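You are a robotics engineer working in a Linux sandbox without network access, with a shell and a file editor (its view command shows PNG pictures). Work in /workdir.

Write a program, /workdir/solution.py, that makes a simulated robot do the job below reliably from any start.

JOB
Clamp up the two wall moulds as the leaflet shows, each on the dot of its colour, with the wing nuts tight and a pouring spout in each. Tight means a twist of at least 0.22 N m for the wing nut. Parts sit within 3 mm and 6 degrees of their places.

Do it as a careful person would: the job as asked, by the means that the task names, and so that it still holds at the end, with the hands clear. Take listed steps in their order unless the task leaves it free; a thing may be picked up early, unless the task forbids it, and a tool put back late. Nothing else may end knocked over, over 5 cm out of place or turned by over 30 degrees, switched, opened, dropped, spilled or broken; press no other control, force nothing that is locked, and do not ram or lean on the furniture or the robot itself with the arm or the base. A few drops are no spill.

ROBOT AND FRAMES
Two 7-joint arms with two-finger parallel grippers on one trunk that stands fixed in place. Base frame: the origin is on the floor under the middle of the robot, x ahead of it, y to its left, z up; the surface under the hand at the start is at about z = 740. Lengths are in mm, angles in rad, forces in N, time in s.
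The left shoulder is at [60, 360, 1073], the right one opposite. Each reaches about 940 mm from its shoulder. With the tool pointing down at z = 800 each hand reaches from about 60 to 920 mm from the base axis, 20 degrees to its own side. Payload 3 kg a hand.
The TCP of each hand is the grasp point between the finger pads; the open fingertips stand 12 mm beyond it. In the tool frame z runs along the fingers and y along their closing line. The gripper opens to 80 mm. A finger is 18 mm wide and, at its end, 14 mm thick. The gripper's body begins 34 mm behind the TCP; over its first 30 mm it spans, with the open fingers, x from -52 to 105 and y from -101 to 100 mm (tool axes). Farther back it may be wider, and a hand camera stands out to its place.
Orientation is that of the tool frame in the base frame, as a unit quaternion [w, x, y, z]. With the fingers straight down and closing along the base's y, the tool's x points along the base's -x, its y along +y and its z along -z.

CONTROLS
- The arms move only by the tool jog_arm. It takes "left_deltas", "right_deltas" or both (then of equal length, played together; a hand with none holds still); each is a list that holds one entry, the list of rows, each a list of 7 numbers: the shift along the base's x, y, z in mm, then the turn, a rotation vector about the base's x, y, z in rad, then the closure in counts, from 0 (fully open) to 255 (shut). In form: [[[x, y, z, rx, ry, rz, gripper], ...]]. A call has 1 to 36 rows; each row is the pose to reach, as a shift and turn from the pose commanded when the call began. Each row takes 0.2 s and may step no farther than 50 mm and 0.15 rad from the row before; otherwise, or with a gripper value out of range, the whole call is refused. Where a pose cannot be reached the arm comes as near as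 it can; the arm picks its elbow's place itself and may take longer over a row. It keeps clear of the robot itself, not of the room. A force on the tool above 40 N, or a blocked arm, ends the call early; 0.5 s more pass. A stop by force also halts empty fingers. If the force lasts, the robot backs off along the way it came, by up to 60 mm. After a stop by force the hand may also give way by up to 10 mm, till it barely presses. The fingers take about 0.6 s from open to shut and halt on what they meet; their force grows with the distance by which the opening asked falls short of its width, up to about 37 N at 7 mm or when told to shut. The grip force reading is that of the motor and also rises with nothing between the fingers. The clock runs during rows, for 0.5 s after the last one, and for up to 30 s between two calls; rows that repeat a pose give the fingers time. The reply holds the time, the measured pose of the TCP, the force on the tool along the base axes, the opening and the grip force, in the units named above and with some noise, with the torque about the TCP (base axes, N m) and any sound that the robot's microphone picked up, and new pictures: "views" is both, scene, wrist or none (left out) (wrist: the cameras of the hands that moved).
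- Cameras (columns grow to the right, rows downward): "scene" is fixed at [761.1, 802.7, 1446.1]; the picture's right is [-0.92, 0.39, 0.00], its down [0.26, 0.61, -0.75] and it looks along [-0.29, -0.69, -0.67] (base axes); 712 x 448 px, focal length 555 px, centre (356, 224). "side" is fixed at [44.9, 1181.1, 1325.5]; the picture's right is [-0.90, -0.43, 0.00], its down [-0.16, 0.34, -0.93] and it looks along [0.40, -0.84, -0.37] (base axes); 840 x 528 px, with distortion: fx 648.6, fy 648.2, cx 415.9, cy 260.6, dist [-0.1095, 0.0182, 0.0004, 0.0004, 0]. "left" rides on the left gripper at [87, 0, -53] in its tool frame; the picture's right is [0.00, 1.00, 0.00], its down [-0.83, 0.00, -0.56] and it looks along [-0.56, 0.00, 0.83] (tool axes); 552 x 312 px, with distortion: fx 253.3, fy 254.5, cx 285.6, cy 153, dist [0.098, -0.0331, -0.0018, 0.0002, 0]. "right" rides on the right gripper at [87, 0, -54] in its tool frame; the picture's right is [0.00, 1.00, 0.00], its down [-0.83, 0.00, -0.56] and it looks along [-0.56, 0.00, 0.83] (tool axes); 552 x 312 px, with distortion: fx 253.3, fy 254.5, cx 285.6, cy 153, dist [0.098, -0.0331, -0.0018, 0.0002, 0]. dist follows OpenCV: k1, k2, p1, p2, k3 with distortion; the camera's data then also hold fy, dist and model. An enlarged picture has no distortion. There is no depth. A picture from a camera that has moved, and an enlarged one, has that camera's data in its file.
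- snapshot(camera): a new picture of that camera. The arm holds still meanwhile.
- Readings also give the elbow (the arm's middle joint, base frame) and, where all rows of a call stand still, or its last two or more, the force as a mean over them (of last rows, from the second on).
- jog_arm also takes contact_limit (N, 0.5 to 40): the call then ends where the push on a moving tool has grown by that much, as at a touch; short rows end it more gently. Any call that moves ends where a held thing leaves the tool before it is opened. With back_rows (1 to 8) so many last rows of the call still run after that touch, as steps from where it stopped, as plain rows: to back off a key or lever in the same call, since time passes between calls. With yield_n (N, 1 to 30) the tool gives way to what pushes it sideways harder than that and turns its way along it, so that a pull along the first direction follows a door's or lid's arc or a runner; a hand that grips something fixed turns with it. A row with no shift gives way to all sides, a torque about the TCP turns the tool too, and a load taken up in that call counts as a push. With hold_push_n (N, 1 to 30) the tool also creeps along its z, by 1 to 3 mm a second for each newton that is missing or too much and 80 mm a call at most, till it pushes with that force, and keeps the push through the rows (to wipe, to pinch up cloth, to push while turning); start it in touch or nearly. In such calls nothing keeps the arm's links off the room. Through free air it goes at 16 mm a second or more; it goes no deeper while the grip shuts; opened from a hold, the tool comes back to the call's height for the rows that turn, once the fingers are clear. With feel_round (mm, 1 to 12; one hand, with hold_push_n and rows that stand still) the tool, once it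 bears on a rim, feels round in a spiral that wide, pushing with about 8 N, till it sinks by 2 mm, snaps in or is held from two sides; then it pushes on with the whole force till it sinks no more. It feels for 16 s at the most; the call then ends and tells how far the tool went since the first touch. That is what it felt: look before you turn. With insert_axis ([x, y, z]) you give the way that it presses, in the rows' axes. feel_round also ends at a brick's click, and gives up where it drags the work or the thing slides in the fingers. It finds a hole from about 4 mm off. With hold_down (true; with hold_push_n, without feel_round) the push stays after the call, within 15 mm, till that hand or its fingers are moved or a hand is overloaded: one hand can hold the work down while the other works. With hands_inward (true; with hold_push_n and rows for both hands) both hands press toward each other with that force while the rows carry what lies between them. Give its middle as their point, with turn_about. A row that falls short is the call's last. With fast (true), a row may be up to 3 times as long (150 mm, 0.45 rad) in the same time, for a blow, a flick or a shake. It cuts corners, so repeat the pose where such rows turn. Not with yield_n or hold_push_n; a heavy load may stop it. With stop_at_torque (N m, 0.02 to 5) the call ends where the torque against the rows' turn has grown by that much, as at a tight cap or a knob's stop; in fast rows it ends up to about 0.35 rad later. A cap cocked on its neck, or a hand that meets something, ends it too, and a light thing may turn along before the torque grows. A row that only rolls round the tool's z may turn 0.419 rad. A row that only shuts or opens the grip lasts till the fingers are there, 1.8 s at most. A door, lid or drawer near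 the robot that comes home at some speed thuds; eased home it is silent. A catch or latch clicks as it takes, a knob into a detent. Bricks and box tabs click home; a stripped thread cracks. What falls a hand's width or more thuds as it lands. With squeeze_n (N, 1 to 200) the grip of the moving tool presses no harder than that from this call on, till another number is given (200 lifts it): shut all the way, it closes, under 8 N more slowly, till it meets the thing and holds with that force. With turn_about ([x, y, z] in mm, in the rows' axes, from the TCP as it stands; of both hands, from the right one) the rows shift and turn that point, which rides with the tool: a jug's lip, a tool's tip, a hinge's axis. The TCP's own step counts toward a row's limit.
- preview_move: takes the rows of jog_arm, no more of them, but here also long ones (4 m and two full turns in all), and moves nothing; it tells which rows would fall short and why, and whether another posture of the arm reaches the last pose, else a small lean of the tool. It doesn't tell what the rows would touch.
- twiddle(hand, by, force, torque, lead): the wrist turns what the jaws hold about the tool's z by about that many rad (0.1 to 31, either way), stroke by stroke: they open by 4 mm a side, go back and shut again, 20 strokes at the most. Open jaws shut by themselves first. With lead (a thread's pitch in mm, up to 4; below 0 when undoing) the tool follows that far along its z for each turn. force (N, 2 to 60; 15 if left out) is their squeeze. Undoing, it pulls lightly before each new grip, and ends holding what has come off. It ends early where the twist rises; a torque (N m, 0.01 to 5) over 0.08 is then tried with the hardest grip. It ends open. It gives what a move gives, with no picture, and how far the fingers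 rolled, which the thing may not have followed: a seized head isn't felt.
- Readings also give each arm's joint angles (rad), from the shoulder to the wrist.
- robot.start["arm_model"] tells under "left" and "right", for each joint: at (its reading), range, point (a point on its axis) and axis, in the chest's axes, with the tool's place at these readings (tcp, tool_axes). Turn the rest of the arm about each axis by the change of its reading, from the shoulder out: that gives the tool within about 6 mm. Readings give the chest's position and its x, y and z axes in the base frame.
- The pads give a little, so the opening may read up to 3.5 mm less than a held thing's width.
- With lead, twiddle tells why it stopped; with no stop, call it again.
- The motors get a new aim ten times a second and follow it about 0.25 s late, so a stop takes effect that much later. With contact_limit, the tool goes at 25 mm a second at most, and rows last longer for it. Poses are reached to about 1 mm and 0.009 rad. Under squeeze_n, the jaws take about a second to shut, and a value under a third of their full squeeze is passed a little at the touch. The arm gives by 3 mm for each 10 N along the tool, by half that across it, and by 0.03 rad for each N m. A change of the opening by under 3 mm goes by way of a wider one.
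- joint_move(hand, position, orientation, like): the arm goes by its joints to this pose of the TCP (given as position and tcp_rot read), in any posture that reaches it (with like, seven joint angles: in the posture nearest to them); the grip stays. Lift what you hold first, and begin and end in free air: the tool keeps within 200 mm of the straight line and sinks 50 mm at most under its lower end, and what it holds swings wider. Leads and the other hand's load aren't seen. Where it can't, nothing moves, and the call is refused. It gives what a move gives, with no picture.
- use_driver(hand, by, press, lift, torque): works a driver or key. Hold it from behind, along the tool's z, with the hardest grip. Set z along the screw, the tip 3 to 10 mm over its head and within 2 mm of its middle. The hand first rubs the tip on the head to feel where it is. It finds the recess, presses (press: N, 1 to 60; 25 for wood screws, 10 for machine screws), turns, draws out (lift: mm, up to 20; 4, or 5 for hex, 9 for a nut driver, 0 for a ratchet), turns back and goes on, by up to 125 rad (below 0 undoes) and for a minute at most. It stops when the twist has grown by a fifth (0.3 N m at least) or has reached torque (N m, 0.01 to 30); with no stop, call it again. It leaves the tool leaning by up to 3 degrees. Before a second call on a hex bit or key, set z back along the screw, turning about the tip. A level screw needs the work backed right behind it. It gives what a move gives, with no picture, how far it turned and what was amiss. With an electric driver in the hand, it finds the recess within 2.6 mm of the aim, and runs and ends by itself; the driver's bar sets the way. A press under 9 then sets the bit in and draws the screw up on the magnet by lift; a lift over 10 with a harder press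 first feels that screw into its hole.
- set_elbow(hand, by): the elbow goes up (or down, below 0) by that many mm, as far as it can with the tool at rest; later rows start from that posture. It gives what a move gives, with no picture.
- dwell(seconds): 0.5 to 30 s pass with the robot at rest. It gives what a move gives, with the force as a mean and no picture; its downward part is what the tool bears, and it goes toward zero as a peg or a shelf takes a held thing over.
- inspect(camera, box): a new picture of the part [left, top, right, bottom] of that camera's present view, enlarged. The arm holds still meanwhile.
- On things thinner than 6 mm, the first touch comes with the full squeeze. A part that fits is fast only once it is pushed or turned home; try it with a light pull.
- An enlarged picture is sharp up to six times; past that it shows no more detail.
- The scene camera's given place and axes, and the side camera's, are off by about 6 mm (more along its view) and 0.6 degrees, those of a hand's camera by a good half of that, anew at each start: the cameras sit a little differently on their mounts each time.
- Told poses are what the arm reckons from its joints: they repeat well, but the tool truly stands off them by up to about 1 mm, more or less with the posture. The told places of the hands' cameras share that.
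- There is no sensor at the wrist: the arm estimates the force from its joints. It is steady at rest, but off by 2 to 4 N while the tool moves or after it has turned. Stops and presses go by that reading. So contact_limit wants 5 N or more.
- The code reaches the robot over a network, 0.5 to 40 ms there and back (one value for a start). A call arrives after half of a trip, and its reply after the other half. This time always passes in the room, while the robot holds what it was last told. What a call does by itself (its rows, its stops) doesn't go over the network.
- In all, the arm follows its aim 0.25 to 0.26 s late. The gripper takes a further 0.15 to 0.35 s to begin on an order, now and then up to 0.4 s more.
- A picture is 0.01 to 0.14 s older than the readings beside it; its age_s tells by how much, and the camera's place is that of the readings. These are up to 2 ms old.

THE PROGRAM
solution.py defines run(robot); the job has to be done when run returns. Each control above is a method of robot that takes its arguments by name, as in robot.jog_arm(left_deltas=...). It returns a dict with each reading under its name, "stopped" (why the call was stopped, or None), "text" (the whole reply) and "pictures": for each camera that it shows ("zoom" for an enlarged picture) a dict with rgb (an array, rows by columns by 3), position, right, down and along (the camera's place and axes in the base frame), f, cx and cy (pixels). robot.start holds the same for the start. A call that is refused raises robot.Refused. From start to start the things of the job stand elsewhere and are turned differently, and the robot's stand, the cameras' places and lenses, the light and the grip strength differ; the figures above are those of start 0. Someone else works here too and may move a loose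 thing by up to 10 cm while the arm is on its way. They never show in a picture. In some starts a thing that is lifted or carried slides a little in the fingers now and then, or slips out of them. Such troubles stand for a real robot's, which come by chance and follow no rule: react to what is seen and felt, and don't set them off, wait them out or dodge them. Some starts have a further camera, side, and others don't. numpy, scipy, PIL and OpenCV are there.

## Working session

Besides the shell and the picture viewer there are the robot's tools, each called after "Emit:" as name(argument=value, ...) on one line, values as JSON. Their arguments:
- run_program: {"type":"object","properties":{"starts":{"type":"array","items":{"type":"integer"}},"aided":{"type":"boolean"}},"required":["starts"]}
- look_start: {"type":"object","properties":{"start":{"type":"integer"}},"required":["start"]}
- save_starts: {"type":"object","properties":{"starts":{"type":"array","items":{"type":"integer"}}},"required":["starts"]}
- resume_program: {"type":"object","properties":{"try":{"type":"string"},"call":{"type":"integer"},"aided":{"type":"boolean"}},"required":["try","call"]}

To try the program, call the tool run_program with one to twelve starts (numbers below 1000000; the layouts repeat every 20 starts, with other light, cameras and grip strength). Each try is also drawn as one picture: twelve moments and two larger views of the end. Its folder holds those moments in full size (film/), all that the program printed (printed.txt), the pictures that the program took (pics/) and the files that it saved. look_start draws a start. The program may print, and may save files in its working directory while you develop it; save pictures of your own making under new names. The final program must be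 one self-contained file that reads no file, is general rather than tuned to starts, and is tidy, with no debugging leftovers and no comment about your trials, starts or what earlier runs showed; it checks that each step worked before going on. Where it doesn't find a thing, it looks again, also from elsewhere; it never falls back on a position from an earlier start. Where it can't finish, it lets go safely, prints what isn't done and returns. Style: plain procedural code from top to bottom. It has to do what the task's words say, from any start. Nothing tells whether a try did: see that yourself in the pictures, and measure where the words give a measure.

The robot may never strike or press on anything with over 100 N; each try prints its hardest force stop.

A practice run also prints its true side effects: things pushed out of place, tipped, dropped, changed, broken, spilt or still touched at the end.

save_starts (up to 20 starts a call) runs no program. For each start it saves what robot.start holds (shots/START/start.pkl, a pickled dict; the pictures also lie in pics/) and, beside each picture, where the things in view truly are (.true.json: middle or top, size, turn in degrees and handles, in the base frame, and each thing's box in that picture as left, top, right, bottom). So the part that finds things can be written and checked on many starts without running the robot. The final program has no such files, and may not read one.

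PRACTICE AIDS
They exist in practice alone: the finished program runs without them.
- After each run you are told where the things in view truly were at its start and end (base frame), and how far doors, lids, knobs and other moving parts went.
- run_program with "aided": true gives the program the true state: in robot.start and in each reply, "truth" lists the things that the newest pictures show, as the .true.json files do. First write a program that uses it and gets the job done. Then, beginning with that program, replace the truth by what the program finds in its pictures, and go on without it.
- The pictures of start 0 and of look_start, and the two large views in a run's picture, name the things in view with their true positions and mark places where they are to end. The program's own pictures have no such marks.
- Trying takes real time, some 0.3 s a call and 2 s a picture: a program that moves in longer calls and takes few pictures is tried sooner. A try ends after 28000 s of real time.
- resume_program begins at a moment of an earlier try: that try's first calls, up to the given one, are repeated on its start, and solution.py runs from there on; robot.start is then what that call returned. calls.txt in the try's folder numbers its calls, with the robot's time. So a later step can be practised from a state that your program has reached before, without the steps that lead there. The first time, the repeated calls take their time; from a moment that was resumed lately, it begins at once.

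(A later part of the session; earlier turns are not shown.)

View /workdir/view/a.png

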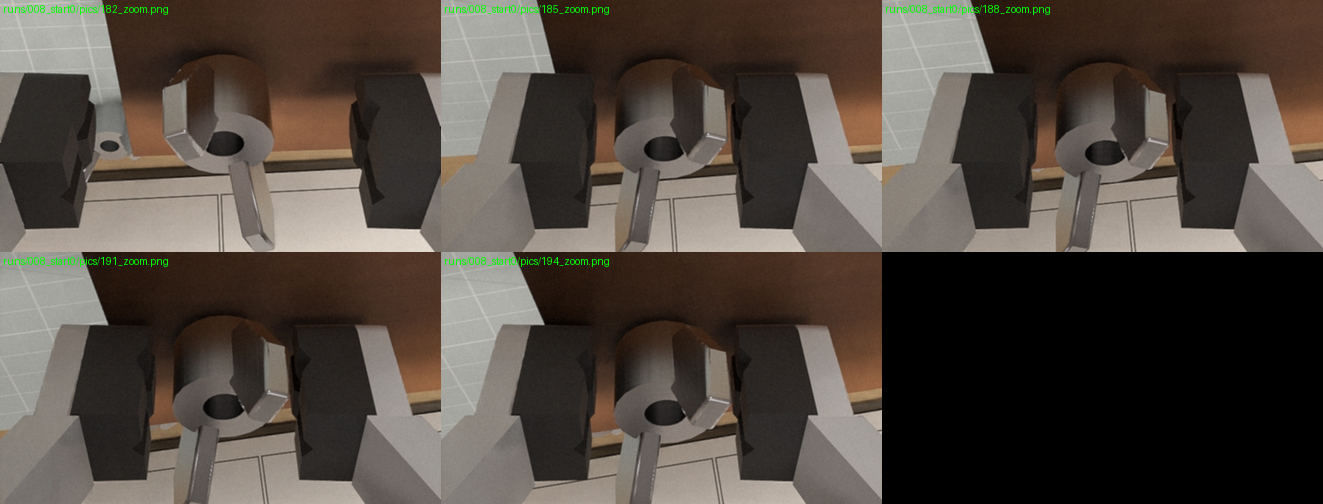

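```bash
cd /workdir && ls -la . src exp tools runs && cat src/a_head.py src/b_arm.py
```

```text
.:
total 72
drwxr-xr-x 10 agent agent  4096 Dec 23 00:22 .
drwxr-xr-x 22 root  root   4096 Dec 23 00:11 ..
drwxr-xr-x  2 agent agent  4096 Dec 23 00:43 exp
drwxr-xr-x  2 agent agent  4096 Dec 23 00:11 pics
drwxr-xr-x  9 agent agent  4096 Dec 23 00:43 runs
drwxr-xr-x 22 agent agent  4096 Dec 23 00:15 shots
-rw-r--r--  1 agent agent 27401 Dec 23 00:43 solution.py
drwxr-xr-x  2 agent agent  4096 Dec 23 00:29 src
drwxr-xr-x  3 agent agent  4096 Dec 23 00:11 start0
drwxr-xr-x  2 agent agent  4096 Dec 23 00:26 tools
drwxr-xr-x  2 agent agent  4096 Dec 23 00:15 view

exp:
total 68
drwxr-xr-x  2 agent agent 4096 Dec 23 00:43 .
drwxr-xr-x 10 agent agent 4096 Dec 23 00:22 ..
-rw-r--r--  1 agent agent 1992 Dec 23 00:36 const0.py
-rw-r--r--  1 agent agent 1367 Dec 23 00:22 dev.py
-rw-r--r--  1 agent agent 3348 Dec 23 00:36 dev2.py
-rw-r--r--  1 agent agent 3267 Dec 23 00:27 dims.py
-rw-r--r--  1 agent agent 1595 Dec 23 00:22 e1.py
-rw-r--r--  1 agent agent 2320 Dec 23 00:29 e2.py
-rw-r--r--  1 agent agent 1133 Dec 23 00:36 e3.py
-rw-r--r--  1 agent agent  737 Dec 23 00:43 e4.py
-rw-r--r--  1 agent agent  689 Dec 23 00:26 m1.py
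-rw-r--r--  1 agent agent  654 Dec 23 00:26 m2.py
-rw-r--r--  1 agent agent  645 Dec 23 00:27 m3.py
-rw-r--r--  1 agent agent 2894 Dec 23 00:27 m4.py
-rw-r--r--  1 agent agent 1788 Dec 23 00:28 m5.py
-rw-r--r--  1 agent agent  457 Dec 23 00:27 mount0.pkl
-rw-r--r--  1 agent agent  457 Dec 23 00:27 mount0b.pkl

runs:
total 36
drwxr-xr-x  9 agent agent 4096 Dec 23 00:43 .
drwxr-xr-x 10 agent agent 4096 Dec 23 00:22 ..
drwxr-xr-x  4 agent agent 4096 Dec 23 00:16 002_start0
drwxr-xr-x  4 agent agent 4096 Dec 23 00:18 003_start0
drwxr-xr-x  4 agent agent 4096 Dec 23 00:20 004_start0
drwxr-xr-x  4 agent agent 4096 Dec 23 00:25 005_start0
drwxr-xr-x  4 agent agent 4096 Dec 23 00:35 006_start0
drwxr-xr-x  4 agent agent 4096 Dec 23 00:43 007_start0
drwxr-xr-x  4 agent agent 4096 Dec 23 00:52 008_start0

src:
total 40
drwxr-xr-x  2 agent agent 4096 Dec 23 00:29 .
drwxr-xr-x 10 agent agent 4096 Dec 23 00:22 ..
-rw-r--r--  1 agent agent 1625 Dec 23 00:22 a_head.py
-rw-r--r--  1 agent agent 5224 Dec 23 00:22 b_arm.py
-rw-r--r--  1 agent agent 1940 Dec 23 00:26 c_shape.py
-rw-r--r--  1 agent agent 3536 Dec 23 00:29 d_parts.py
-rw-r--r--  1 agent agent 7118 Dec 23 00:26 e_vision.py
-rw-r--r--  1 agent agent 1881 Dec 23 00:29 f_look.py

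tools:
total 20
drwxr-xr-x  2 agent agent 4096 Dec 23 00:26 .
drwxr-xr-x 10 agent agent 4096 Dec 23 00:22 ..
-rw-r--r--  1 agent agent 2044 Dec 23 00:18 base0.py
-rw-r--r--  1 agent agent  752 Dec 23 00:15 mont.py
-rw-r--r--  1 agent agent 1633 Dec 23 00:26 off.py
"""Clamp up two wall moulds: keyed halves, holed halves, bar, wing nuts, pouring spouts.

Lengths are in mm and angles in rad. A pose is a 4 x 4 matrix in the base frame.
"""
import itertools

import cv2
import numpy as np
from scipy.spatial import ConvexHull
from scipy.spatial.transform import Rotation

HANDS = ("left", "right")
SIDE = {"left": 1, "right": -1}
UP = np.array([0.0, 0.0, 1.0])

state = {}


class Trouble(Exception):
    """A step did not work; it may be tried again."""


# ---------------------------------------------------------------- poses

def shift(x=0.0, y=0.0, z=0.0):
    pose = np.eye(4)
    pose[:3, 3] = x, y, z
    return pose


def turn(x=0.0, y=0.0, z=0.0):
    pose = np.eye(4)
    pose[:3, :3] = Rotation.from_rotvec([x, y, z]).as_matrix()
    return pose


def inv(pose):
    return np.linalg.inv(pose)


def apply(pose, points):
    return np.asarray(points, float) @ pose[:3, :3].T + pose[:3, 3]


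def rotvec(pose):
    return Rotation.from_matrix(pose[:3, :3]).as_rotvec()


def norm(vectors):
    return np.linalg.norm(vectors, axis=-1)


def unit(vectors):
    return vectors / np.maximum(norm(vectors), 1e-9)[..., None]


def yaw_of(pose):
    return np.arctan2(pose[1, 0], pose[0, 0])


def tilt_of(pose):
    return np.arccos(np.clip(pose[2, 2], -1, 1))


def wrap(angle, period=2 * np.pi):
    return (angle + period / 2) % period - period / 2


def nudge(pose, step):
    """The pose after a small shift and turn in its own axes."""
    return pose @ shift(*step[:3]) @ turn(*step[3:])


DOWN = turn(y=np.pi)
MOUNT = shift(86.6, 0, -53.3) @ turn(y=-0.597) @ turn(z=np.pi / 2)


# ---------------------------------------------------------------- arms

def call(name, **arguments):
    reply = getattr(state["robot"], name)(**arguments)
    if "left_position" in reply:
        state["reading"] = reply
    return reply


def reading(hand, name):
    return np.array(state["reading"][f"{hand}_{name}"], float)


def tool_pose(hand):
    pose = shift(*reading(hand, "position"))
    pose[:3, :3] = Rotation.from_quat(np.roll(reading(hand, "tcp_rot"), -1)).as_matrix()
    return pose


def arm_model(start, hand):
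    """Joint axes and tool pose of an arm in the base frame."""
    told = start["arm_model"][hand]
    chest = shift(*start["chest position"])
    chest[:3, :3] = np.transpose(start["chest axes"])
    tool = shift(*told["tcp"])
    tool[:3, :3] = np.transpose(told["tool_axes"])
    limits = np.array(told["range"]) + [0.15, -0.15]
    limits[3, 0] = 0.74  # short of the stretched elbow, where the arm loses its way
    limits[5, 0] = 0.25  # short of the stretched wrist
    return {"at": np.array(told["at"]), "limits": limits, "tool": chest @ tool,
            "points": apply(chest, told["point"]), "axes": unit(np.array(told["axis"]) @ chest[:3, :3].T)}


def forward(hand, joints):
    """Tool poses, joint axes and points on them, for rows of joint angles."""
    arm = state["arms"][hand]
    motion = np.tile(np.eye(4), (len(joints), 1, 1))
    step = motion.copy()
    axes, points = [], []
    for axis, point, angle in zip(arm["axes"], arm["points"], (joints - arm["at"]).T):
        axes.append(motion[:, :3, :3] @ axis)
        points.append(motion[:, :3, :3] @ point + motion[:, :3, 3])
        step[:, :3, :3] = Rotation.from_rotvec(np.outer(angle, axis)).as_matrix()
        step[:, :3, 3] = point - step[:, :3, :3] @ point
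        motion = motion @ step
    return motion @ arm["tool"], np.stack(axes, 1), np.stack(points, 1)


def solve_arm(hand, poses):
    """Elbow-up joint angles for tool poses, and which of the poses are in safe reach."""
    arm = state["arms"][hand]
    poses = np.reshape(poses, (-1, 4, 4))
    low, high = arm["limits"].T
    free = [0, 1, 3, 4, 5]
    joints = np.tile([0, 0.5, 0, 1.8, 0, 1.0, 0], (len(poses), 1))
    for _ in range(16):
        tool, axes, points = forward(hand, joints)
        miss = np.hstack([poses[:, :3, 3] - tool[:, :3, 3], 300 * (poses[:, :3, 2] - tool[:, :3, 2])])
        rates = np.concatenate([np.cross(axes, tool[:, None, :3, 3] - points),
                                300 * np.cross(axes, tool[:, None, :3, 2])], 2)[:, free]
        step = np.linalg.solve(rates @ rates.transpose(0, 2, 1) + 25 * np.eye(5), rates @ miss[..., None])[..., 0]
        joints[:, free] += step / np.maximum(1, np.abs(step).max(1, keepdims=True) / 0.4)
        joints = np.clip(joints, low, high)
    have, want = tool[:, :3, 0], poses[:, :3, 0]
    roll = np.arctan2((np.cross(have, want) * axes[:, 6]).sum(1), (have * want).sum(1))
    middle = (low[6] + high[6]) / 2
    joints[:, 6] = middle + wrap(roll - middle)
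    return joints, (norm(miss) < 0.5) & (joints[:, 6] > low[6]) & (joints[:, 6] < high[6])


def in_reach(hand, pose):
    return bool(solve_arm(hand, pose)[1].all())


def roll_sign(hand):
    """+1 where the last joint counts a roll about the tool's z as positive."""
    arm = state["arms"][hand]
    return np.sign(arm["axes"][6] @ arm["tool"][:3, 2])


def between(hand, start, end, fractions):
    """Poses on the straight way from start to end, rolling the way that the wrist allows."""
    first, last = solve_arm(hand, [start, end])[0][:, 6]
    roll = roll_sign(hand) * (last - first)
    rest = rotvec(end @ turn(z=-roll) @ inv(start))
    poses = []
    for part in fractions:
        pose = turn(*rest * part) @ start @ turn(z=roll * part)
        pose[:3, 3] = start[:3, 3] + part * (end[:3, 3] - start[:3, 3])
        poses.append(pose)
    return poses


def send(hand, start, poses, **options):
    """One jog through the poses, which are reckoned from the start pose."""
    closure = float(np.clip(255 * (1 - state["gap"][hand] / 80), 0, 255))
    rows = [[*(pose[:3, 3] - start[:3, 3]).tolist(), *rotvec(pose @ inv(start)).tolist(), closure] for pose in poses]
    return call("jog_arm", **{f"{hand}_deltas": [rows]}, **options)


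def move(hand, *targets, stride=40.0, **options):
    """Straight moves through the targets, easing in and out, at most stride mm a row."""
    start = tool_pose(hand)
    poses = [start]
    for target in targets:
        rough = between(hand, poses[-1], target, np.linspace(0, 1, 9))
        angle = 8 * max(norm(rotvec(b @ inv(a))) for a, b in zip(rough, rough[1:]))
        count = int(1.3 * max(norm(target[:3, 3] - poses[-1][:3, 3]) / stride, angle / 0.13)) + 1
        even = np.arange(1, count + 1) / count
        poses += between(hand, poses[-1], target, even - 0.3 * np.sin(2 * np.pi * even) / (2 * np.pi))
    poses = poses[1:] + poses[-1:]
    while poses:
        count = next((k for k, pose in enumerate(poses[:36]) if norm(rotvec(pose @ inv(start))) > 2.4), 36)
        reply = send(hand, start, poses[:count], **options)
        if reply["stopped"]:
            break
        start, poses = poses[:count][-1], poses[count:]
    return reply
```

```bash
cd /workdir && cat src/c_shape.py src/d_parts.py src/e_vision.py src/f_look.py
```

```text
# ---------------------------------------------------------------- shapes

def box(x0, x1, y0, y1, z0, z1):
    return np.array(list(itertools.product((x0, x1), (y0, y1), (z0, z1))), float)


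def ring(radius, z, x=0.0, y=0.0, sides=24):
    angles = np.arange(sides) * 2 * np.pi / sides
    return np.column_stack([x + radius * np.cos(angles), y + radius * np.sin(angles), np.full(sides, z)])


def turned(profile, x=0.0, y=0.0, sides=24):
    """Corners of a round body, from pairs of radius and height."""
    return np.vstack([ring(radius, z, x, y, sides) for radius, z in profile])


def make_shape(bodies, marks=(), spacing=2.0):
    """A thing made of convex bodies and of outlines on its faces, with points along all its edges."""
    solids, edges = [], []
    for corners in bodies:
        hull = ConvexHull(corners)
        middle = corners.mean(0)
        solids.append({"planes": np.unique(hull.equations.round(5), axis=0), "corners": corners,
                       "middle": middle, "radius": norm(corners - middle).max()})
        for face, neighbours in enumerate(hull.neighbors):
            for other in neighbours[neighbours > face]:
                one, two = hull.equations[face, :3], hull.equations[other, :3]
                if one @ two < 0.9999:
                    a, b = corners[np.intersect1d(hull.simplices[face], hull.simplices[other])]
                    edges.append((a, b, one, two, one @ two < 0.88))
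    for outline, facing in marks:
        edges += [(a, b, facing, facing, True) for a, b in zip(outline, np.roll(outline, -1, 0))]
    rows = []
    for a, b, one, two, sharp in edges:
        count = int(norm(b - a) / spacing + 0.93)
        rows += [(a + (b - a) * (k + 0.5) / count, unit(b - a), one, two, sharp) for k in range(count)]
    shape = dict(zip(("points", "ways", "one", "two", "sharp"), map(np.array, zip(*rows))))
    return {**shape, "solids": solids, "corners": np.vstack(bodies)}


STUDS = (-116.0, 0.0, 116.0)
DOTS = {"pink": -58.0, "blue": 58.0}
PLATE_TOP, STUD_TOP, HALF_HEIGHT, BAR_HEIGHT, BOARD_HEIGHT = 14.0, 72.0, 18.0, 12.0, 11.0
BAR_TOP = PLATE_TOP + 2 * HALF_HEIGHT + BAR_HEIGHT


def plate_shape():
    bodies = [np.vstack([box(-145, 145, -45, 45, 0, 13), box(-144, 144, -44, 44, 1, PLATE_TOP)])]
    bodies += [turned([(2.95, PLATE_TOP), (2.95, 71), (2, STUD_TOP)], x, 0, 16) for x in STUDS]
    for dot, (x, y), a, b in itertools.product(DOTS.values(), ((30, 31), (46, 16)), (-1, 1), (-1, 1)):
        bodies.append(turned([(2.9, PLATE_TOP), (2.9, 18.7), (1.57, 21)], dot + a * x, b * y, 14))
    return make_shape(bodies, [(ring(12.95, PLATE_TOP, x), UP) for x in DOTS.values()], 3.0)


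def keyed_shape(mirror):
    keys = [turned([(4.05, HALF_HEIGHT), (2.85, 23)], 33.2 * a * mirror, -18.15 * a) for a in (-1, 1)]
    cavity = [(-25.2, -17.1), (25.2, -17.1), (25.2, 17.1), (20.5, 17.1), (-17, -7.2), (-25.2, -7.2)]
    outline = np.array([[mirror * x, y, HALF_HEIGHT] for x, y in cavity])
    return make_shape([box(-42.5, 42.5, -27.5, 27.5, 0, HALF_HEIGHT), *keys], [(outline, UP)])


def bore(radius, height, x=0.0):
    return [(ring(radius, height, x), UP), (ring(radius, 0, x), -UP)]


def nut_shape():
    wing = [(5.5, 3.2), (10.85, 3.2), (17.95, 12.9), (16.7, 20), (11, 20), (5.5, 10.3)]
    wings = [np.array([[a * x, y, z] for x, z in wing for y in (-1.7, 1.7)]) for a in (-1, 1)]
    return make_shape([turned([(8, 0), (8, 11)]), *wings], bore(3.27, 11), 1.0)


def leaflet_shape():
    section = [(0, 0), (0, 3), (139.5, 265), (143, 263), (4, 0)]
    return make_shape([np.array([[x, y, z] for y, z in section for x in (-210, 210)], float)], spacing=5.0)


SHAPES = {
    "plate": plate_shape(),
    "pink keyed half": keyed_shape(1),
    "blue keyed half": keyed_shape(-1),
    "holed half": make_shape([box(-42.5, 42.5, -27.5, 27.5, 0, HALF_HEIGHT)], bore(5.23, HALF_HEIGHT)),
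    "bar": make_shape([box(-135, 135, -25, 25, 0, BAR_HEIGHT)],
                      [mark for x in STUDS for mark in bore(3.27, BAR_HEIGHT, x)]
                      + [mark for x in DOTS.values() for mark in bore(5.23, BAR_HEIGHT, x)], 3.0),
    "nut": nut_shape(),
    "spout": make_shape([turned([(3.75, 0), (4.4, 1.3), (4.4, 18)]), turned([(6.3, 18), (15, 32), (15, 46)])],
                        [(ring(13.66, 46), UP)], 1.5),
    "board": make_shape([box(-330, 330, -150, 150, 0, BOARD_HEIGHT), box(-310, -180, -135, -85, BOARD_HEIGHT, 37),
                         box(-90, -80, -100, -30, BOARD_HEIGHT, 23), box(80, 90, -100, -30, BOARD_HEIGHT, 23)],
                        spacing=5.0),
    "leaflet": leaflet_shape(),
    "finger": make_shape([box(-9.7, 9.7, -0.5, 14.5, -7, 11.7),
                          np.vstack([box(-10, 10, 7, 16, -8, -6), box(-11, 11, 10, 27, -35, -26)])]),
}
HAND_BODIES = [np.vstack([box(-21, 21, -103, 103, -45, -32), box(-33, 33, -103, 103, -110, -80)]),
               box(-54, -25, -28, 28, -85, -42),
               np.array([[x, y, z] for x, z in ((98, -47), (112, -70), (86, -85), (70, -61)) for y in (-15, 15)], float),
               np.array([[x, y, z] for x, z in ((80, -66), (80, -80), (25, -88), (25, -100)) for y in (-6, 6)], float),
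               turned([(47, -108), (92, -112), (92, -140), (60, -260)], sides=12)]


def kind_of(name):
    return next(kind for kind in ("plate", "keyed", "holed", "bar", "nut", "spout", "board", "leaflet") if kind in name)


def shape_of(name):
    return next(shape for kind, shape in SHAPES.items() if kind in name)


# ---------------------------------------------------------------- pictures

def make_view(hand, picture):
    """A picture with its camera, and the slopes of its brightness and colour."""
    camera = shift(*picture["position"])
    camera[:3, :3] = Rotation.from_matrix(np.column_stack([picture[k] for k in ("right", "down", "along")])).as_matrix()
    mix = np.array([[1 / 3, 1 / 3, 1 / 3], [1, -1, 0], [0.5, 0.5, -1]], np.float32)
    tones = cv2.GaussianBlur(np.log(picture["rgb"].astype(np.float32) + 20) @ mix.T, (0, 0), 0.9)
    return {"hand": hand, "rgb": picture["rgb"], "tones": tones, "tool": camera @ inv(MOUNT), "f": picture["f"],
            "centre": np.array([picture["cx"], picture["cy"]]) - 0.5, "opening": float(reading(hand, "opening")),
            "slopes": [cv2.Sobel(tones, -1, *order, scale=1 / 8) for order in ((1, 0), (0, 1))]}


def camera_of(view):
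    return view["tool"] @ state["mount"][view["hand"]]


def project(view, points, camera=None):
    seen = apply(inv(camera_of(view) if camera is None else camera), points)
    return view["centre"] + view["f"] * seen[..., :2] / np.maximum(seen[..., 2:], 1)


def back_project(view, pixels, height):
    """Where the rays through the pixels meet the level at that height."""
    camera = camera_of(view)
    flat = (np.asarray(pixels, float) - view["centre"]) / view["f"]
    rays = flat @ camera[:3, :2].T + camera[:3, 2]
    return camera[:3, 3] + rays * (height - camera[2, 3]) / rays[..., 2:]


def inside(view, pixels, border=2):
    return ((pixels > border) & (pixels < np.array(view["rgb"].shape[1::-1]) - 1 - border)).all(-1)


def sample(image, pixels):
    """Values of the image at a grid (rows by columns by 2) of pixels."""
    return cv2.remap(image, pixels.astype(np.float32), None, cv2.INTER_LINEAR, borderMode=cv2.BORDER_REPLICATE)


def hidden(points, eye, things):
    """Which points have one of the things (pairs of shape and pose) between them and the eye."""
    result = np.zeros(len(points), bool)
    for shape, pose in things:
        own = apply(inv(pose), points)
        rays = unit(apply(inv(pose), eye) - own)
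        for solid in shape["solids"]:
            off = solid["middle"] - own
            near = np.flatnonzero(((off ** 2).sum(1) - (off * rays).sum(1) ** 2 < solid["radius"] ** 2) & ~result)
            if len(near):
                depth = own[near] @ solid["planes"][:, :3].T + solid["planes"][:, 3] + 0.03
                rate = rays[near] @ solid["planes"][:, :3].T
                meet = -depth / np.where(np.abs(rate) < 1e-9, 1e-9, rate)
                result[near] = np.where(rate < 0, meet, 0).max(1) < np.where(rate >= 0, meet, np.inf).min(1)
    return result


def fingers_at(tool, opening):
    return [(SHAPES["finger"], tool @ turn(z=angle) @ shift(y=opening / 2)) for angle in (0, np.pi)]


def seen_edges(view, shape, pose, others=()):
    """Numbers of the shape's edge points that the view shows."""
    eye = camera_of(view)[:3, 3]
    rays = unit(apply(inv(pose), eye) - shape["points"])
    one, two = (rays * shape["one"]).sum(1), (rays * shape["two"]).sum(1)
    points = apply(pose, shape["points"])
    facing = np.where(shape["sharp"], np.maximum(one, two) > 0.08, one * two < 0)
    chosen = np.flatnonzero(facing & inside(view, project(view, points), 4))
    return chosen[~hidden(points[chosen], eye, [(shape, pose), *fingers_at(view["tool"], view["opening"]), *others])]


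def edge_pixels(view, points, ways):
    """Pixels of edge points, and the directions across the edges there."""
    pixels = project(view, points)
    along = unit(project(view, points + 0.1 * ways) - pixels)
    return pixels, along[..., ::-1] * [-1, 1]


def edge_strength(view, pixels, across):
    """How strongly the picture changes across, and not along, the edges at a grid of pixels."""
    right, down = (sample(slope, pixels) for slope in view["slopes"])
    x, y = across[..., :1].astype(np.float32), across[..., 1:].astype(np.float32)
    return norm(right * x + down * y) - 0.7 * norm(down * x - right * y)


def match_edges(view, shape, pose, chosen, reach):
    """For chosen edge points, the nearest clear edge of the picture within reach mm."""
    points = apply(pose, shape["points"][chosen])
    pixels, across = edge_pixels(view, points, shape["ways"][chosen] @ pose[:3, :3].T)
    scale = view["f"] / np.median(norm(points - camera_of(view)[:3, 3]))
    span = int(np.clip(reach * scale, 3, 45))
    steps = np.arange(-span - 1, span + 2)
    strength = edge_strength(view, pixels[:, None] + steps[:, None] * across[:, None], across[:, None])
    before, here, after = strength[:, :-2], strength[:, 1:-1], strength[:, 2:]
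    worth = np.where((here >= before) & (here > after) & (here > 0.008), here / (np.abs(here) + 0.04), 0)
    best = np.arange(len(chosen)), (worth * np.exp(-1.2 * (steps[1:-1] / span) ** 2)).argmax(1)
    bend = np.minimum(before[best] - 2 * here[best] + after[best], -1e-6)
    offset = steps[1:-1][best[1]] + np.clip((before[best] - after[best]) / (2 * bend), -0.5, 0.5)
    return {"view": view, "points": shape["points"][chosen], "pixels": pixels + offset[:, None] * across,
            "across": across, "worth": worth[best], "span": span, "scale": scale}


def misses(match, pose, camera=None):
    """How many pixels each edge point lies off its match."""
    return ((project(match["view"], apply(pose, match["points"]), camera) - match["pixels"]) * match["across"]).sum(1)


def adjust(residuals, matches, start, leeway):
    """Robust least squares over numbers that are expected within their leeway of zero."""
    worth = np.concatenate([match["worth"] for match in matches])
    soft = np.concatenate([np.full(len(match["worth"]), match["span"] / 4) for match in matches])
    values = start.copy()
    for _ in range(3):
        miss = residuals(values)
        rates = np.column_stack([(residuals(values + step) - miss) / 1e-4 for step in 1e-4 * np.eye(len(values))])
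        weighted = rates.T * (0.3 * worth / (1 + (miss / soft) ** 2) ** 2 / soft ** 2)
        values -= np.linalg.solve(weighted @ rates + np.diag(leeway ** -2.0), weighted @ miss + values / leeway ** 2)
    return values


def fit(shape, guess, views, others=(), reaches=(4, 2, 1, 0.5), leeway=(10, 10, 10, 0.3, 0.3, 0.3)):
    """The pose near the guess at which the shape's edges lie on those of the views, and the share that do."""
    step, matches = np.zeros(6), []
    for reach in reaches:
        pose = nudge(guess, step)
        shown = [(view, seen_edges(view, shape, pose, others)) for view in views]
        matches = [match_edges(view, shape, pose, chosen, reach) for view, chosen in shown if len(chosen) > 12]
        if not matches:
            return guess, 0.0
        step = adjust(lambda values: np.concatenate([misses(match, nudge(guess, values)) for match in matches]),
                      matches, step, np.array(leeway, float))
    pose = nudge(guess, step)
    hits = [(np.abs(misses(match, pose)) < 0.5 + 0.12 * match["scale"]) & (match["worth"] > 0.2) for match in matches]
    return pose, float(np.concatenate(hits).mean())


def picture(hand, points=None, margin=6):
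    """A view of the hand's camera, enlarged to the part that holds the points."""
    lens = state["lens"][hand]
    size = np.array(lens["rgb"].shape[1::-1], float)
    low, high = np.zeros(2), size
    if points is not None:
        seen = apply(inv(tool_pose(hand) @ state["mount"][hand]), points)
        rays = np.clip(seen / np.maximum(seen[:, 2:], 1), [-1.3, -1.3, 1], [1.3, 1.3, 1])
        matrix = np.array([[lens["f"], 0, lens["cx"]], [0, lens.get("fy", lens["f"]), lens["cy"]], [0, 0, 1]])
        pixels = cv2.projectPoints(rays, np.zeros(3), np.zeros(3), matrix, lens.get("dist"))[0][:, 0]
        low, high = np.clip(pixels.min(0) - margin, 0, size), np.clip(pixels.max(0) + margin, 0, size)
    extent = size * np.clip(((high - low) / size).max(), 1 / 6, 1)
    corner = np.clip((low + high - extent) / 2, 0, size - extent)
    reply = call("inspect", camera=hand, box=[int(round(value)) for value in (*corner, *(corner + extent))])
    return make_view(hand, reply["pictures"]["zoom"])


def fit_mount(hand, shape, guess, views, others=()):
    """Finds how the hand's camera truly sits, from views of one thing from several sides."""
    def camera(view, values):
        return view["tool"] @ nudge(MOUNT, values[6:])

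    values = np.zeros(12)
    for reach in (6, 5, 4, 3, 2, 1.5, 1, 0.7):
        pose = nudge(guess, values[:6])
        shown = [(view, seen_edges(view, shape, pose, others)) for view in views]
        matches = [match_edges(view, shape, pose, chosen, reach) for view, chosen in shown if len(chosen) > 12]
        values = adjust(lambda v: np.concatenate([misses(m, nudge(guess, v[:6]), camera(m["view"], v)) for m in matches]),
                        matches, values, np.repeat([10, 0.1, 3, 0.008], 3))
        state["mount"][hand] = nudge(MOUNT, values[6:])
    return nudge(guess, values[:6])
```

```bash
cd /workdir && cat exp/dev2.py exp/const0.py exp/e2.py exp/e4.py tools/off.py tools/mont.py
```

```text
import pickle, time
np.set_printoptions(precision=2, suppress=True, linewidth=170)
VIEWS = []
def show(pose): return f"{pose[:3,3].round(2)} yaw {np.degrees(yaw_of(pose)):.2f} tilt {np.degrees(tilt_of(pose)):.2f}"
def showg(g): return f"{g[:3,3]} rot {np.degrees(rotvec(g@DOWN))}"
def dev_init(robot):
    state.update(robot=robot, reading=robot.start, gap={h: 80.0 for h in HANDS})
    import os
    state["arms"] = {h: arm_model(robot.start if "arm_model" in robot.start else START0, h) for h in HANDS}
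    call("dwell", seconds=0.5)
    state["lens"] = {h: call("snapshot", camera=h)["pictures"][h] for h in HANDS}
    state["mount"] = {h: MOUNT.copy() for h in HANDS}
def extra(r): return " | ".join(l for l in r["text"].split("\n") if not l.startswith(("left_", "right_", "chest", "left joints allow", "right joints allow")))
def rep(tag, hand, r): print(tag, reading(hand, "position"), "yaw", round(float(yaw_of(tool_pose(hand)@DOWN)), 2), "F", reading(hand, "wrist_force"), "T", reading(hand, "ft_torque"), "o", reading(hand, "opening"), reading(hand, "grip_force"), extra(r))
def grip(hand, gap, **o):
    state["gap"][hand] = gap; T = tool_pose(hand); return send(hand, T, [T], **o)
def see(hand, name, guess, others=(), **o):
    sh = shape_of(name); v = picture(hand, apply(guess, sh["corners"])); P, q = fit(sh, guess, [v], others, **o)
    im = cv2.resize(v["rgb"], None, fx=1.5, fy=1.5)
    for u in project(v, apply(P, sh["points"][seen_edges(v, sh, P, others)])): cv2.circle(im, tuple(np.round(((u+.5)*1.5-.5)*16).astype(int).tolist()), 10, (0,255,0), -1, cv2.LINE_AA, 4)
    cv2.imwrite(f"o{len(VIEWS):03d}.jpg", im[..., ::-1]); VIEWS.append(1)
    return P, q, v
def xpick(hand, name, guess, G):
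    up = shift(z=60) @ guess @ G
    state["gap"][hand] = 80
    hi = up.copy(); hi[2, 3] = 880; cur = tool_pose(hand); cur[2, 3] = max(880, cur[2, 3])
    move(hand, cur, hi, up)
    P, q, v = see(hand, name, guess); print("seen", name, show(P), round(q, 2))
    move(hand, shift(z=15) @ P @ G); r = move(hand, P @ G, contact_limit=8); r = move(hand, P @ G); rep("down", hand, r); print("   want", (P @ G)[:3, 3])
    rep("grip", hand, grip(hand, 0))
    rep("lift", hand, move(hand, hi))
    P, q, v = see(hand, name, tool_pose(hand) @ inv(G)); g = inv(v["tool"]) @ P; print("held", showg(g), round(q, 2), "want", showg(inv(G)))
    return g
def xplace(hand, name, g, plate, spot, hover, others=()):
    T = plate @ spot @ inv(g); hi = T.copy(); hi[2, 3] = 880; hi[0, 3] -= 70
    move(hand, hi)
    plate, q, v = see(hand, "plate", plate, [(shape_of(name), tool_pose(hand) @ g)] + [(shape_of(n), plate @ p) for n, p in others], reaches=(2, 1, .5)); print("plate", show(plate), round(q, 2))
    hi[0, 3] += 70; goal = plate @ shift(z=hover) @ spot
    move(hand, hi, goal @ inv(g))
    for k in range(3):
        P, q, v = see(hand, name, tool_pose(hand) @ g, reaches=(2, 1, .5)); g = inv(v["tool"]) @ P
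        E = inv(goal) @ P; print("  off", E[:3, 3], np.degrees(rotvec(E)), round(q, 2), showg(g))
        if k < 2: move(hand, goal @ inv(P) @ tool_pose(hand))
    T = tool_pose(hand); n = int(hover + 3)
    r = send(hand, T, [shift(z=-k) @ T for k in range(1, n + 1)], contact_limit=8); rep("lower", hand, r)
    E = inv(plate @ spot) @ tool_pose(hand) @ g; print("  end", E[:3, 3], np.degrees(rotvec(E)))
    return plate, g

START0={'arm_model': {'left': {'at': [0.00942, -0.18047, 0.08378, 2.22966, 0.0178, 1.09118, 0.08395], 'range': [[-2.86234, 2.86234], [-1.72788, 1.72788], [-2.86234, 2.86234], [0.10472, 3.03687], [-2.86234, 2.86234], [-0.57596, 3.12414], [-3.64774, 2.07694]], 'point': [[60.0, 360.0, 0.0], [60.0, 360.0, 0.0], [3.3, 360.5, 310.9], [84.1, 352.9, 325.6], [461.4, 319.7, 221.9], [461.4, 319.7, 221.9], [549.2, 312.2, 115.0]], 'axis': [[0.0, 0.0, -1.0], [0.0095, 1.0, 0.0], [0.1795, -0.0017, -0.9837], [0.0918, 0.9957, 0.015], [-0.8844, 0.0746, 0.4607], [0.0836, 0.9965, -0.0007], [-0.0007, 0.0008, 1.0]], 'slides': [False, False, False, False, False, False, False], 'tcp': [549.3, 312.1, 15.0], 'tool_axes': [[-1.0, -0.0001, -0.0007], [-0.0001, 1.0, -0.0008], [0.0007, -0.0008, -1.0]]}, 'right': {'at': [0.09948, -0.02129, 0.07924, 2.25706, 0.00209, 0.906, 0.17663], 'range': [[-2.86234, 2.86234], [-1.72788, 1.72788], [-2.86234, 2.86234], [0.10472, 3.03687], [-2.86234, 2.86234], [-0.57596, 3.12414], [-3.64774, 2.07694]], 'point': [[60.0, -360.0, 0.0], [60.0, -360.0, 0.0], [53.3, -360.7, 315.9], [134.5, -346.0, 317.7], [482.0, -283.6, 145.7], [482.0, -283.6, 145.7], [568.6, -268.0, 38.6]], 'axis': [[0.0, 0.0, 1.0], [-0.0993, 0.9951, 0.0], [-0.0212, -0.0021, 0.9998], [-0.1777, 0.9841, -0.0017], [0.7746, 0.1388, -0.617], [-0.1765, 0.9843, -0.0001], [-0.0002, -0.0001, -1.0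]], 'slides': [False, False, False, False, False, False, False], 'tcp': [568.6, -268.1, -61.4], 'tool_axes': [[-1.0, -0.0007, 0.0002], [-0.0007, 1.0, -0.0001], [-0.0002, -0.0001, -1.0]]}}, 'chest position': [-0.2, 0.0, 1072.9], 'chest axes': [[1.0, 0.0004, 0.0], [-0.0004, 1.0, 0.0], [0.0, 0.0, 1.0]]}
MOUNT0={'left': [[0.00031, -0.82614, -0.56346, 87.64172], [0.99999, -0.00173, 0.00309, 0.81459], [-0.00353, -0.56346, 0.82614, -51.91001], [0.0, 0.0, 0.0, 1.0]], 'right': [[0.00959, -0.83217, -0.55444, 85.66919], [0.99995, 0.0091, 0.00364, -0.55015], [0.00202, -0.55445, 0.83222, -54.21247], [0.0, 0.0, 0.0, 1.0]]}

def run(robot):
    dev_init(robot); rad = np.radians
    plate = shift(695, 45, 751) @ turn(z=-np.pi / 2)
    park = {h: shift(400, 450 * SIDE[h], 1000) @ DOWN for h in HANDS}
    move("left", park["left"])
    for hand in HANDS[::-1]:
        s = SIDE[hand]; P = np.array([695, 45 + 58 * s, 775]); views = []
        for yaw, pitch, roll in ((0,0.1,0),(1.2,0.1,-.3),(-1.5,0,.3),(-3,0.35,0)):
            T = shift(*P) @ turn(z=yaw * s) @ turn(y=pitch) @ turn(x=roll * s) @ DOWN @ shift(*-(MOUNT[:3, 3] + 230 * np.array([-0.42, 0, 0.907])))
            if in_reach(hand, T): move(hand, T); views.append(picture(hand, P + box(-35, 35, -35, 35, -10, 30)))
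        print(hand, len(views), show(fit_mount(hand, SHAPES["plate"], plate, views)), (state["mount"][hand] - MOUNT)[:3, 3], np.degrees(rotvec(inv(MOUNT) @ state["mount"][hand])))
        move(hand, park[hand])
    print({h: state["mount"][h].round(5).tolist() for h in HANDS})
    done = []
    GM = shift(z=15) @ DOWN
    for hand, name, guess, G, spot, hover, w in (
        ("left", "pink keyed half", shift(632.9, 399.2, 746.5) @ turn(z=rad(-84)) @ turn(y=rad(-9)), GM, shift(-58, 0, 14), 12, 55),
        ("right", "blue keyed half", shift(770, -271, 751) @ turn(z=rad(-60)), turn(z=np.pi) @ GM, shift(58, 0, 14), 12, 55),
        ("right", "blue holed half", shift(644, -303, 757) @ turn(z=rad(95)) @ turn(y=rad(-10)) @ shift(z=-9), GM, shift(58, 0, 32) @ turn(z=np.pi), 10, 55),
        ("left", "pink holed half", shift(686, 282, 751) @ turn(z=rad(-111)), GM, shift(-58, 0, 32), 10, 55),
        ("right", "bar", shift(494.1, -89, 750.2) @ turn(z=rad(-4.35)) @ turn(y=rad(-4.3)), shift(z=12) @ DOWN, shift(0, 0, 50) @ turn(z=np.pi), 27, 50)):
        o = HANDS[hand == "left"]
        if norm(tool_pose(o)[:3, 3] - park[o][:3, 3]) > 20: move(o, park[o])
        g = xpick(hand, name, guess, G)
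        xplace(hand, name, g, plate, spot, hover, done)
        rep("open", hand, grip(hand, w + 12)); move(hand, shift(z=100) @ tool_pose(hand))
        done.append((name, spot))
        P, q, v = see(hand, name, plate @ spot); print("placed", show(inv(plate) @ P), q)
    hand = "right"
    g = xpick(hand, "nut", shift(619, -191, 751) @ turn(z=rad(82)), shift(z=13) @ DOWN)
    xplace(hand, "nut", g, plate, shift(116, 0, 68) @ turn(z=-np.pi / 2), 10, done)

def nut_truth(r): return [(t["centre"], t["yaw"], t["tilt"]) for t in r.get("truth", []) if t["name"] == "clamp plate" or t["name"] == "wing nut" and t["centre"][2] > 800]
def run(robot):
    dev_init(robot); state["mount"] = {h: np.array(m) for h, m in MOUNT0.items()}
    hand = "right"; state["gap"][hand] = 0; t0 = time.time()
    for k in range(5):
        r = call("twiddle", hand=hand, by=12.6, force=30, lead=1, torque=0.35); rep("tw", hand, r)
        print(nut_truth(call("inspect", camera=hand, box=[190, 200, 380, 310])), time.time() - t0)
        if "stop" in extra(r) or r["stopped"] or float(r["fingers rolled"]) < 12: break
    print({k: v for k, v in r.items() if not k.startswith(("left", "right", "text", "truth"))})
import sys,pickle,numpy as np,cv2,glob,json
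sys.path.insert(0,'/workdir/tools')
from mont import mont
from PIL import Image
np.set_printoptions(precision=3,suppress=True,linewidth=170)
for f in sorted(glob.glob('/workdir/src/*.py')): exec(compile(open(f).read(),f,'exec'))
state['mount']={h:MOUNT.copy() for h in HANDS}
def logview(l):
    state['reading']=l['r']; v=make_view(l['hand'],l['pic']); v['tag']=l['tag']; return v
def overlay(view,things,sc=2,others=()):
    im=cv2.resize(view['rgb'],None,fx=sc,fy=sc,interpolation=cv2.INTER_CUBIC)
    for shape,pose in things:
        ch=seen_edges(view,shape,pose,others)
        for u in project(view,apply(pose,shape['points'][ch])):
            cv2.circle(im,tuple(np.round(((u+.5)*sc-.5)*16).astype(int).tolist()),12,(0,255,0),-1,cv2.LINE_AA,4)
    return Image.fromarray(im)
def rectify(view,pose,x0,x1,y0,y1,res,grid=10):
    X,Y=np.meshgrid(np.arange(x0,x1,1/res),np.arange(y1,y0,-1/res))
    im=sample(view['rgb'],project(view,apply(pose,np.dstack([X,Y,0*X])))).copy()
    ov=im.copy()
    for x in range(int(np.ceil(x0/grid))*grid,int(x1),grid):
        cv2.line(ov,(round((x-x0)*res),0),(round((x-x0)*res),9999),(0,255,0),1); cv2.putText(im,str(x),(round((x-x0)*res),22),0,.4,(255,255,0))
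    for y in range(int(np.ceil(y0/grid))*grid,int(y1),grid):
        cv2.line(ov,(0,round((y1-y)*res)),(9999,round((y1-y)*res)),(0,255,0),1); cv2.putText(im,str(y),(0,round((y1-y)*res)),0,.4,(255,255,0))
    return Image.fromarray(cv2.addWeighted(im,.75,ov,.25,0))
def show(pose): return f"{pose[:3,3].round(2)} yaw {np.degrees(yaw_of(pose)):.2f} tilt {np.degrees(tilt_of(pose)):.2f}"
import sys
from PIL import Image, ImageDraw
def mont(files,out,cols,scale=1.0,labels=None):
    ims=[Image.open(f).convert('RGB') if isinstance(f,str) else f for f in files]
    ims=[i.resize((int(i.width*scale),int(i.height*scale)),Image.LANCZOS) for i in ims]
    w=max(i.width for i in ims);h=max(i.height for i in ims)
    rows=(len(ims)+cols-1)//cols
    M=Image.new('RGB',(w*cols,h*rows))
    for k,i in enumerate(ims):
        M.paste(i,((k%cols)*w,(k//cols)*h))
        t=labels[k] if labels else (files[k] if isinstance(files[k],str) else str(k))
        ImageDraw.Draw(M).text(((k%cols)*w+3,(k//cols)*h+3),t[-40:],fill=(0,255,0))
    M.save(out)
if __name__=='__main__':
    mont(sys.argv[4:],sys.argv[1],int(sys.argv[2]),float(sys.argv[3]))
```

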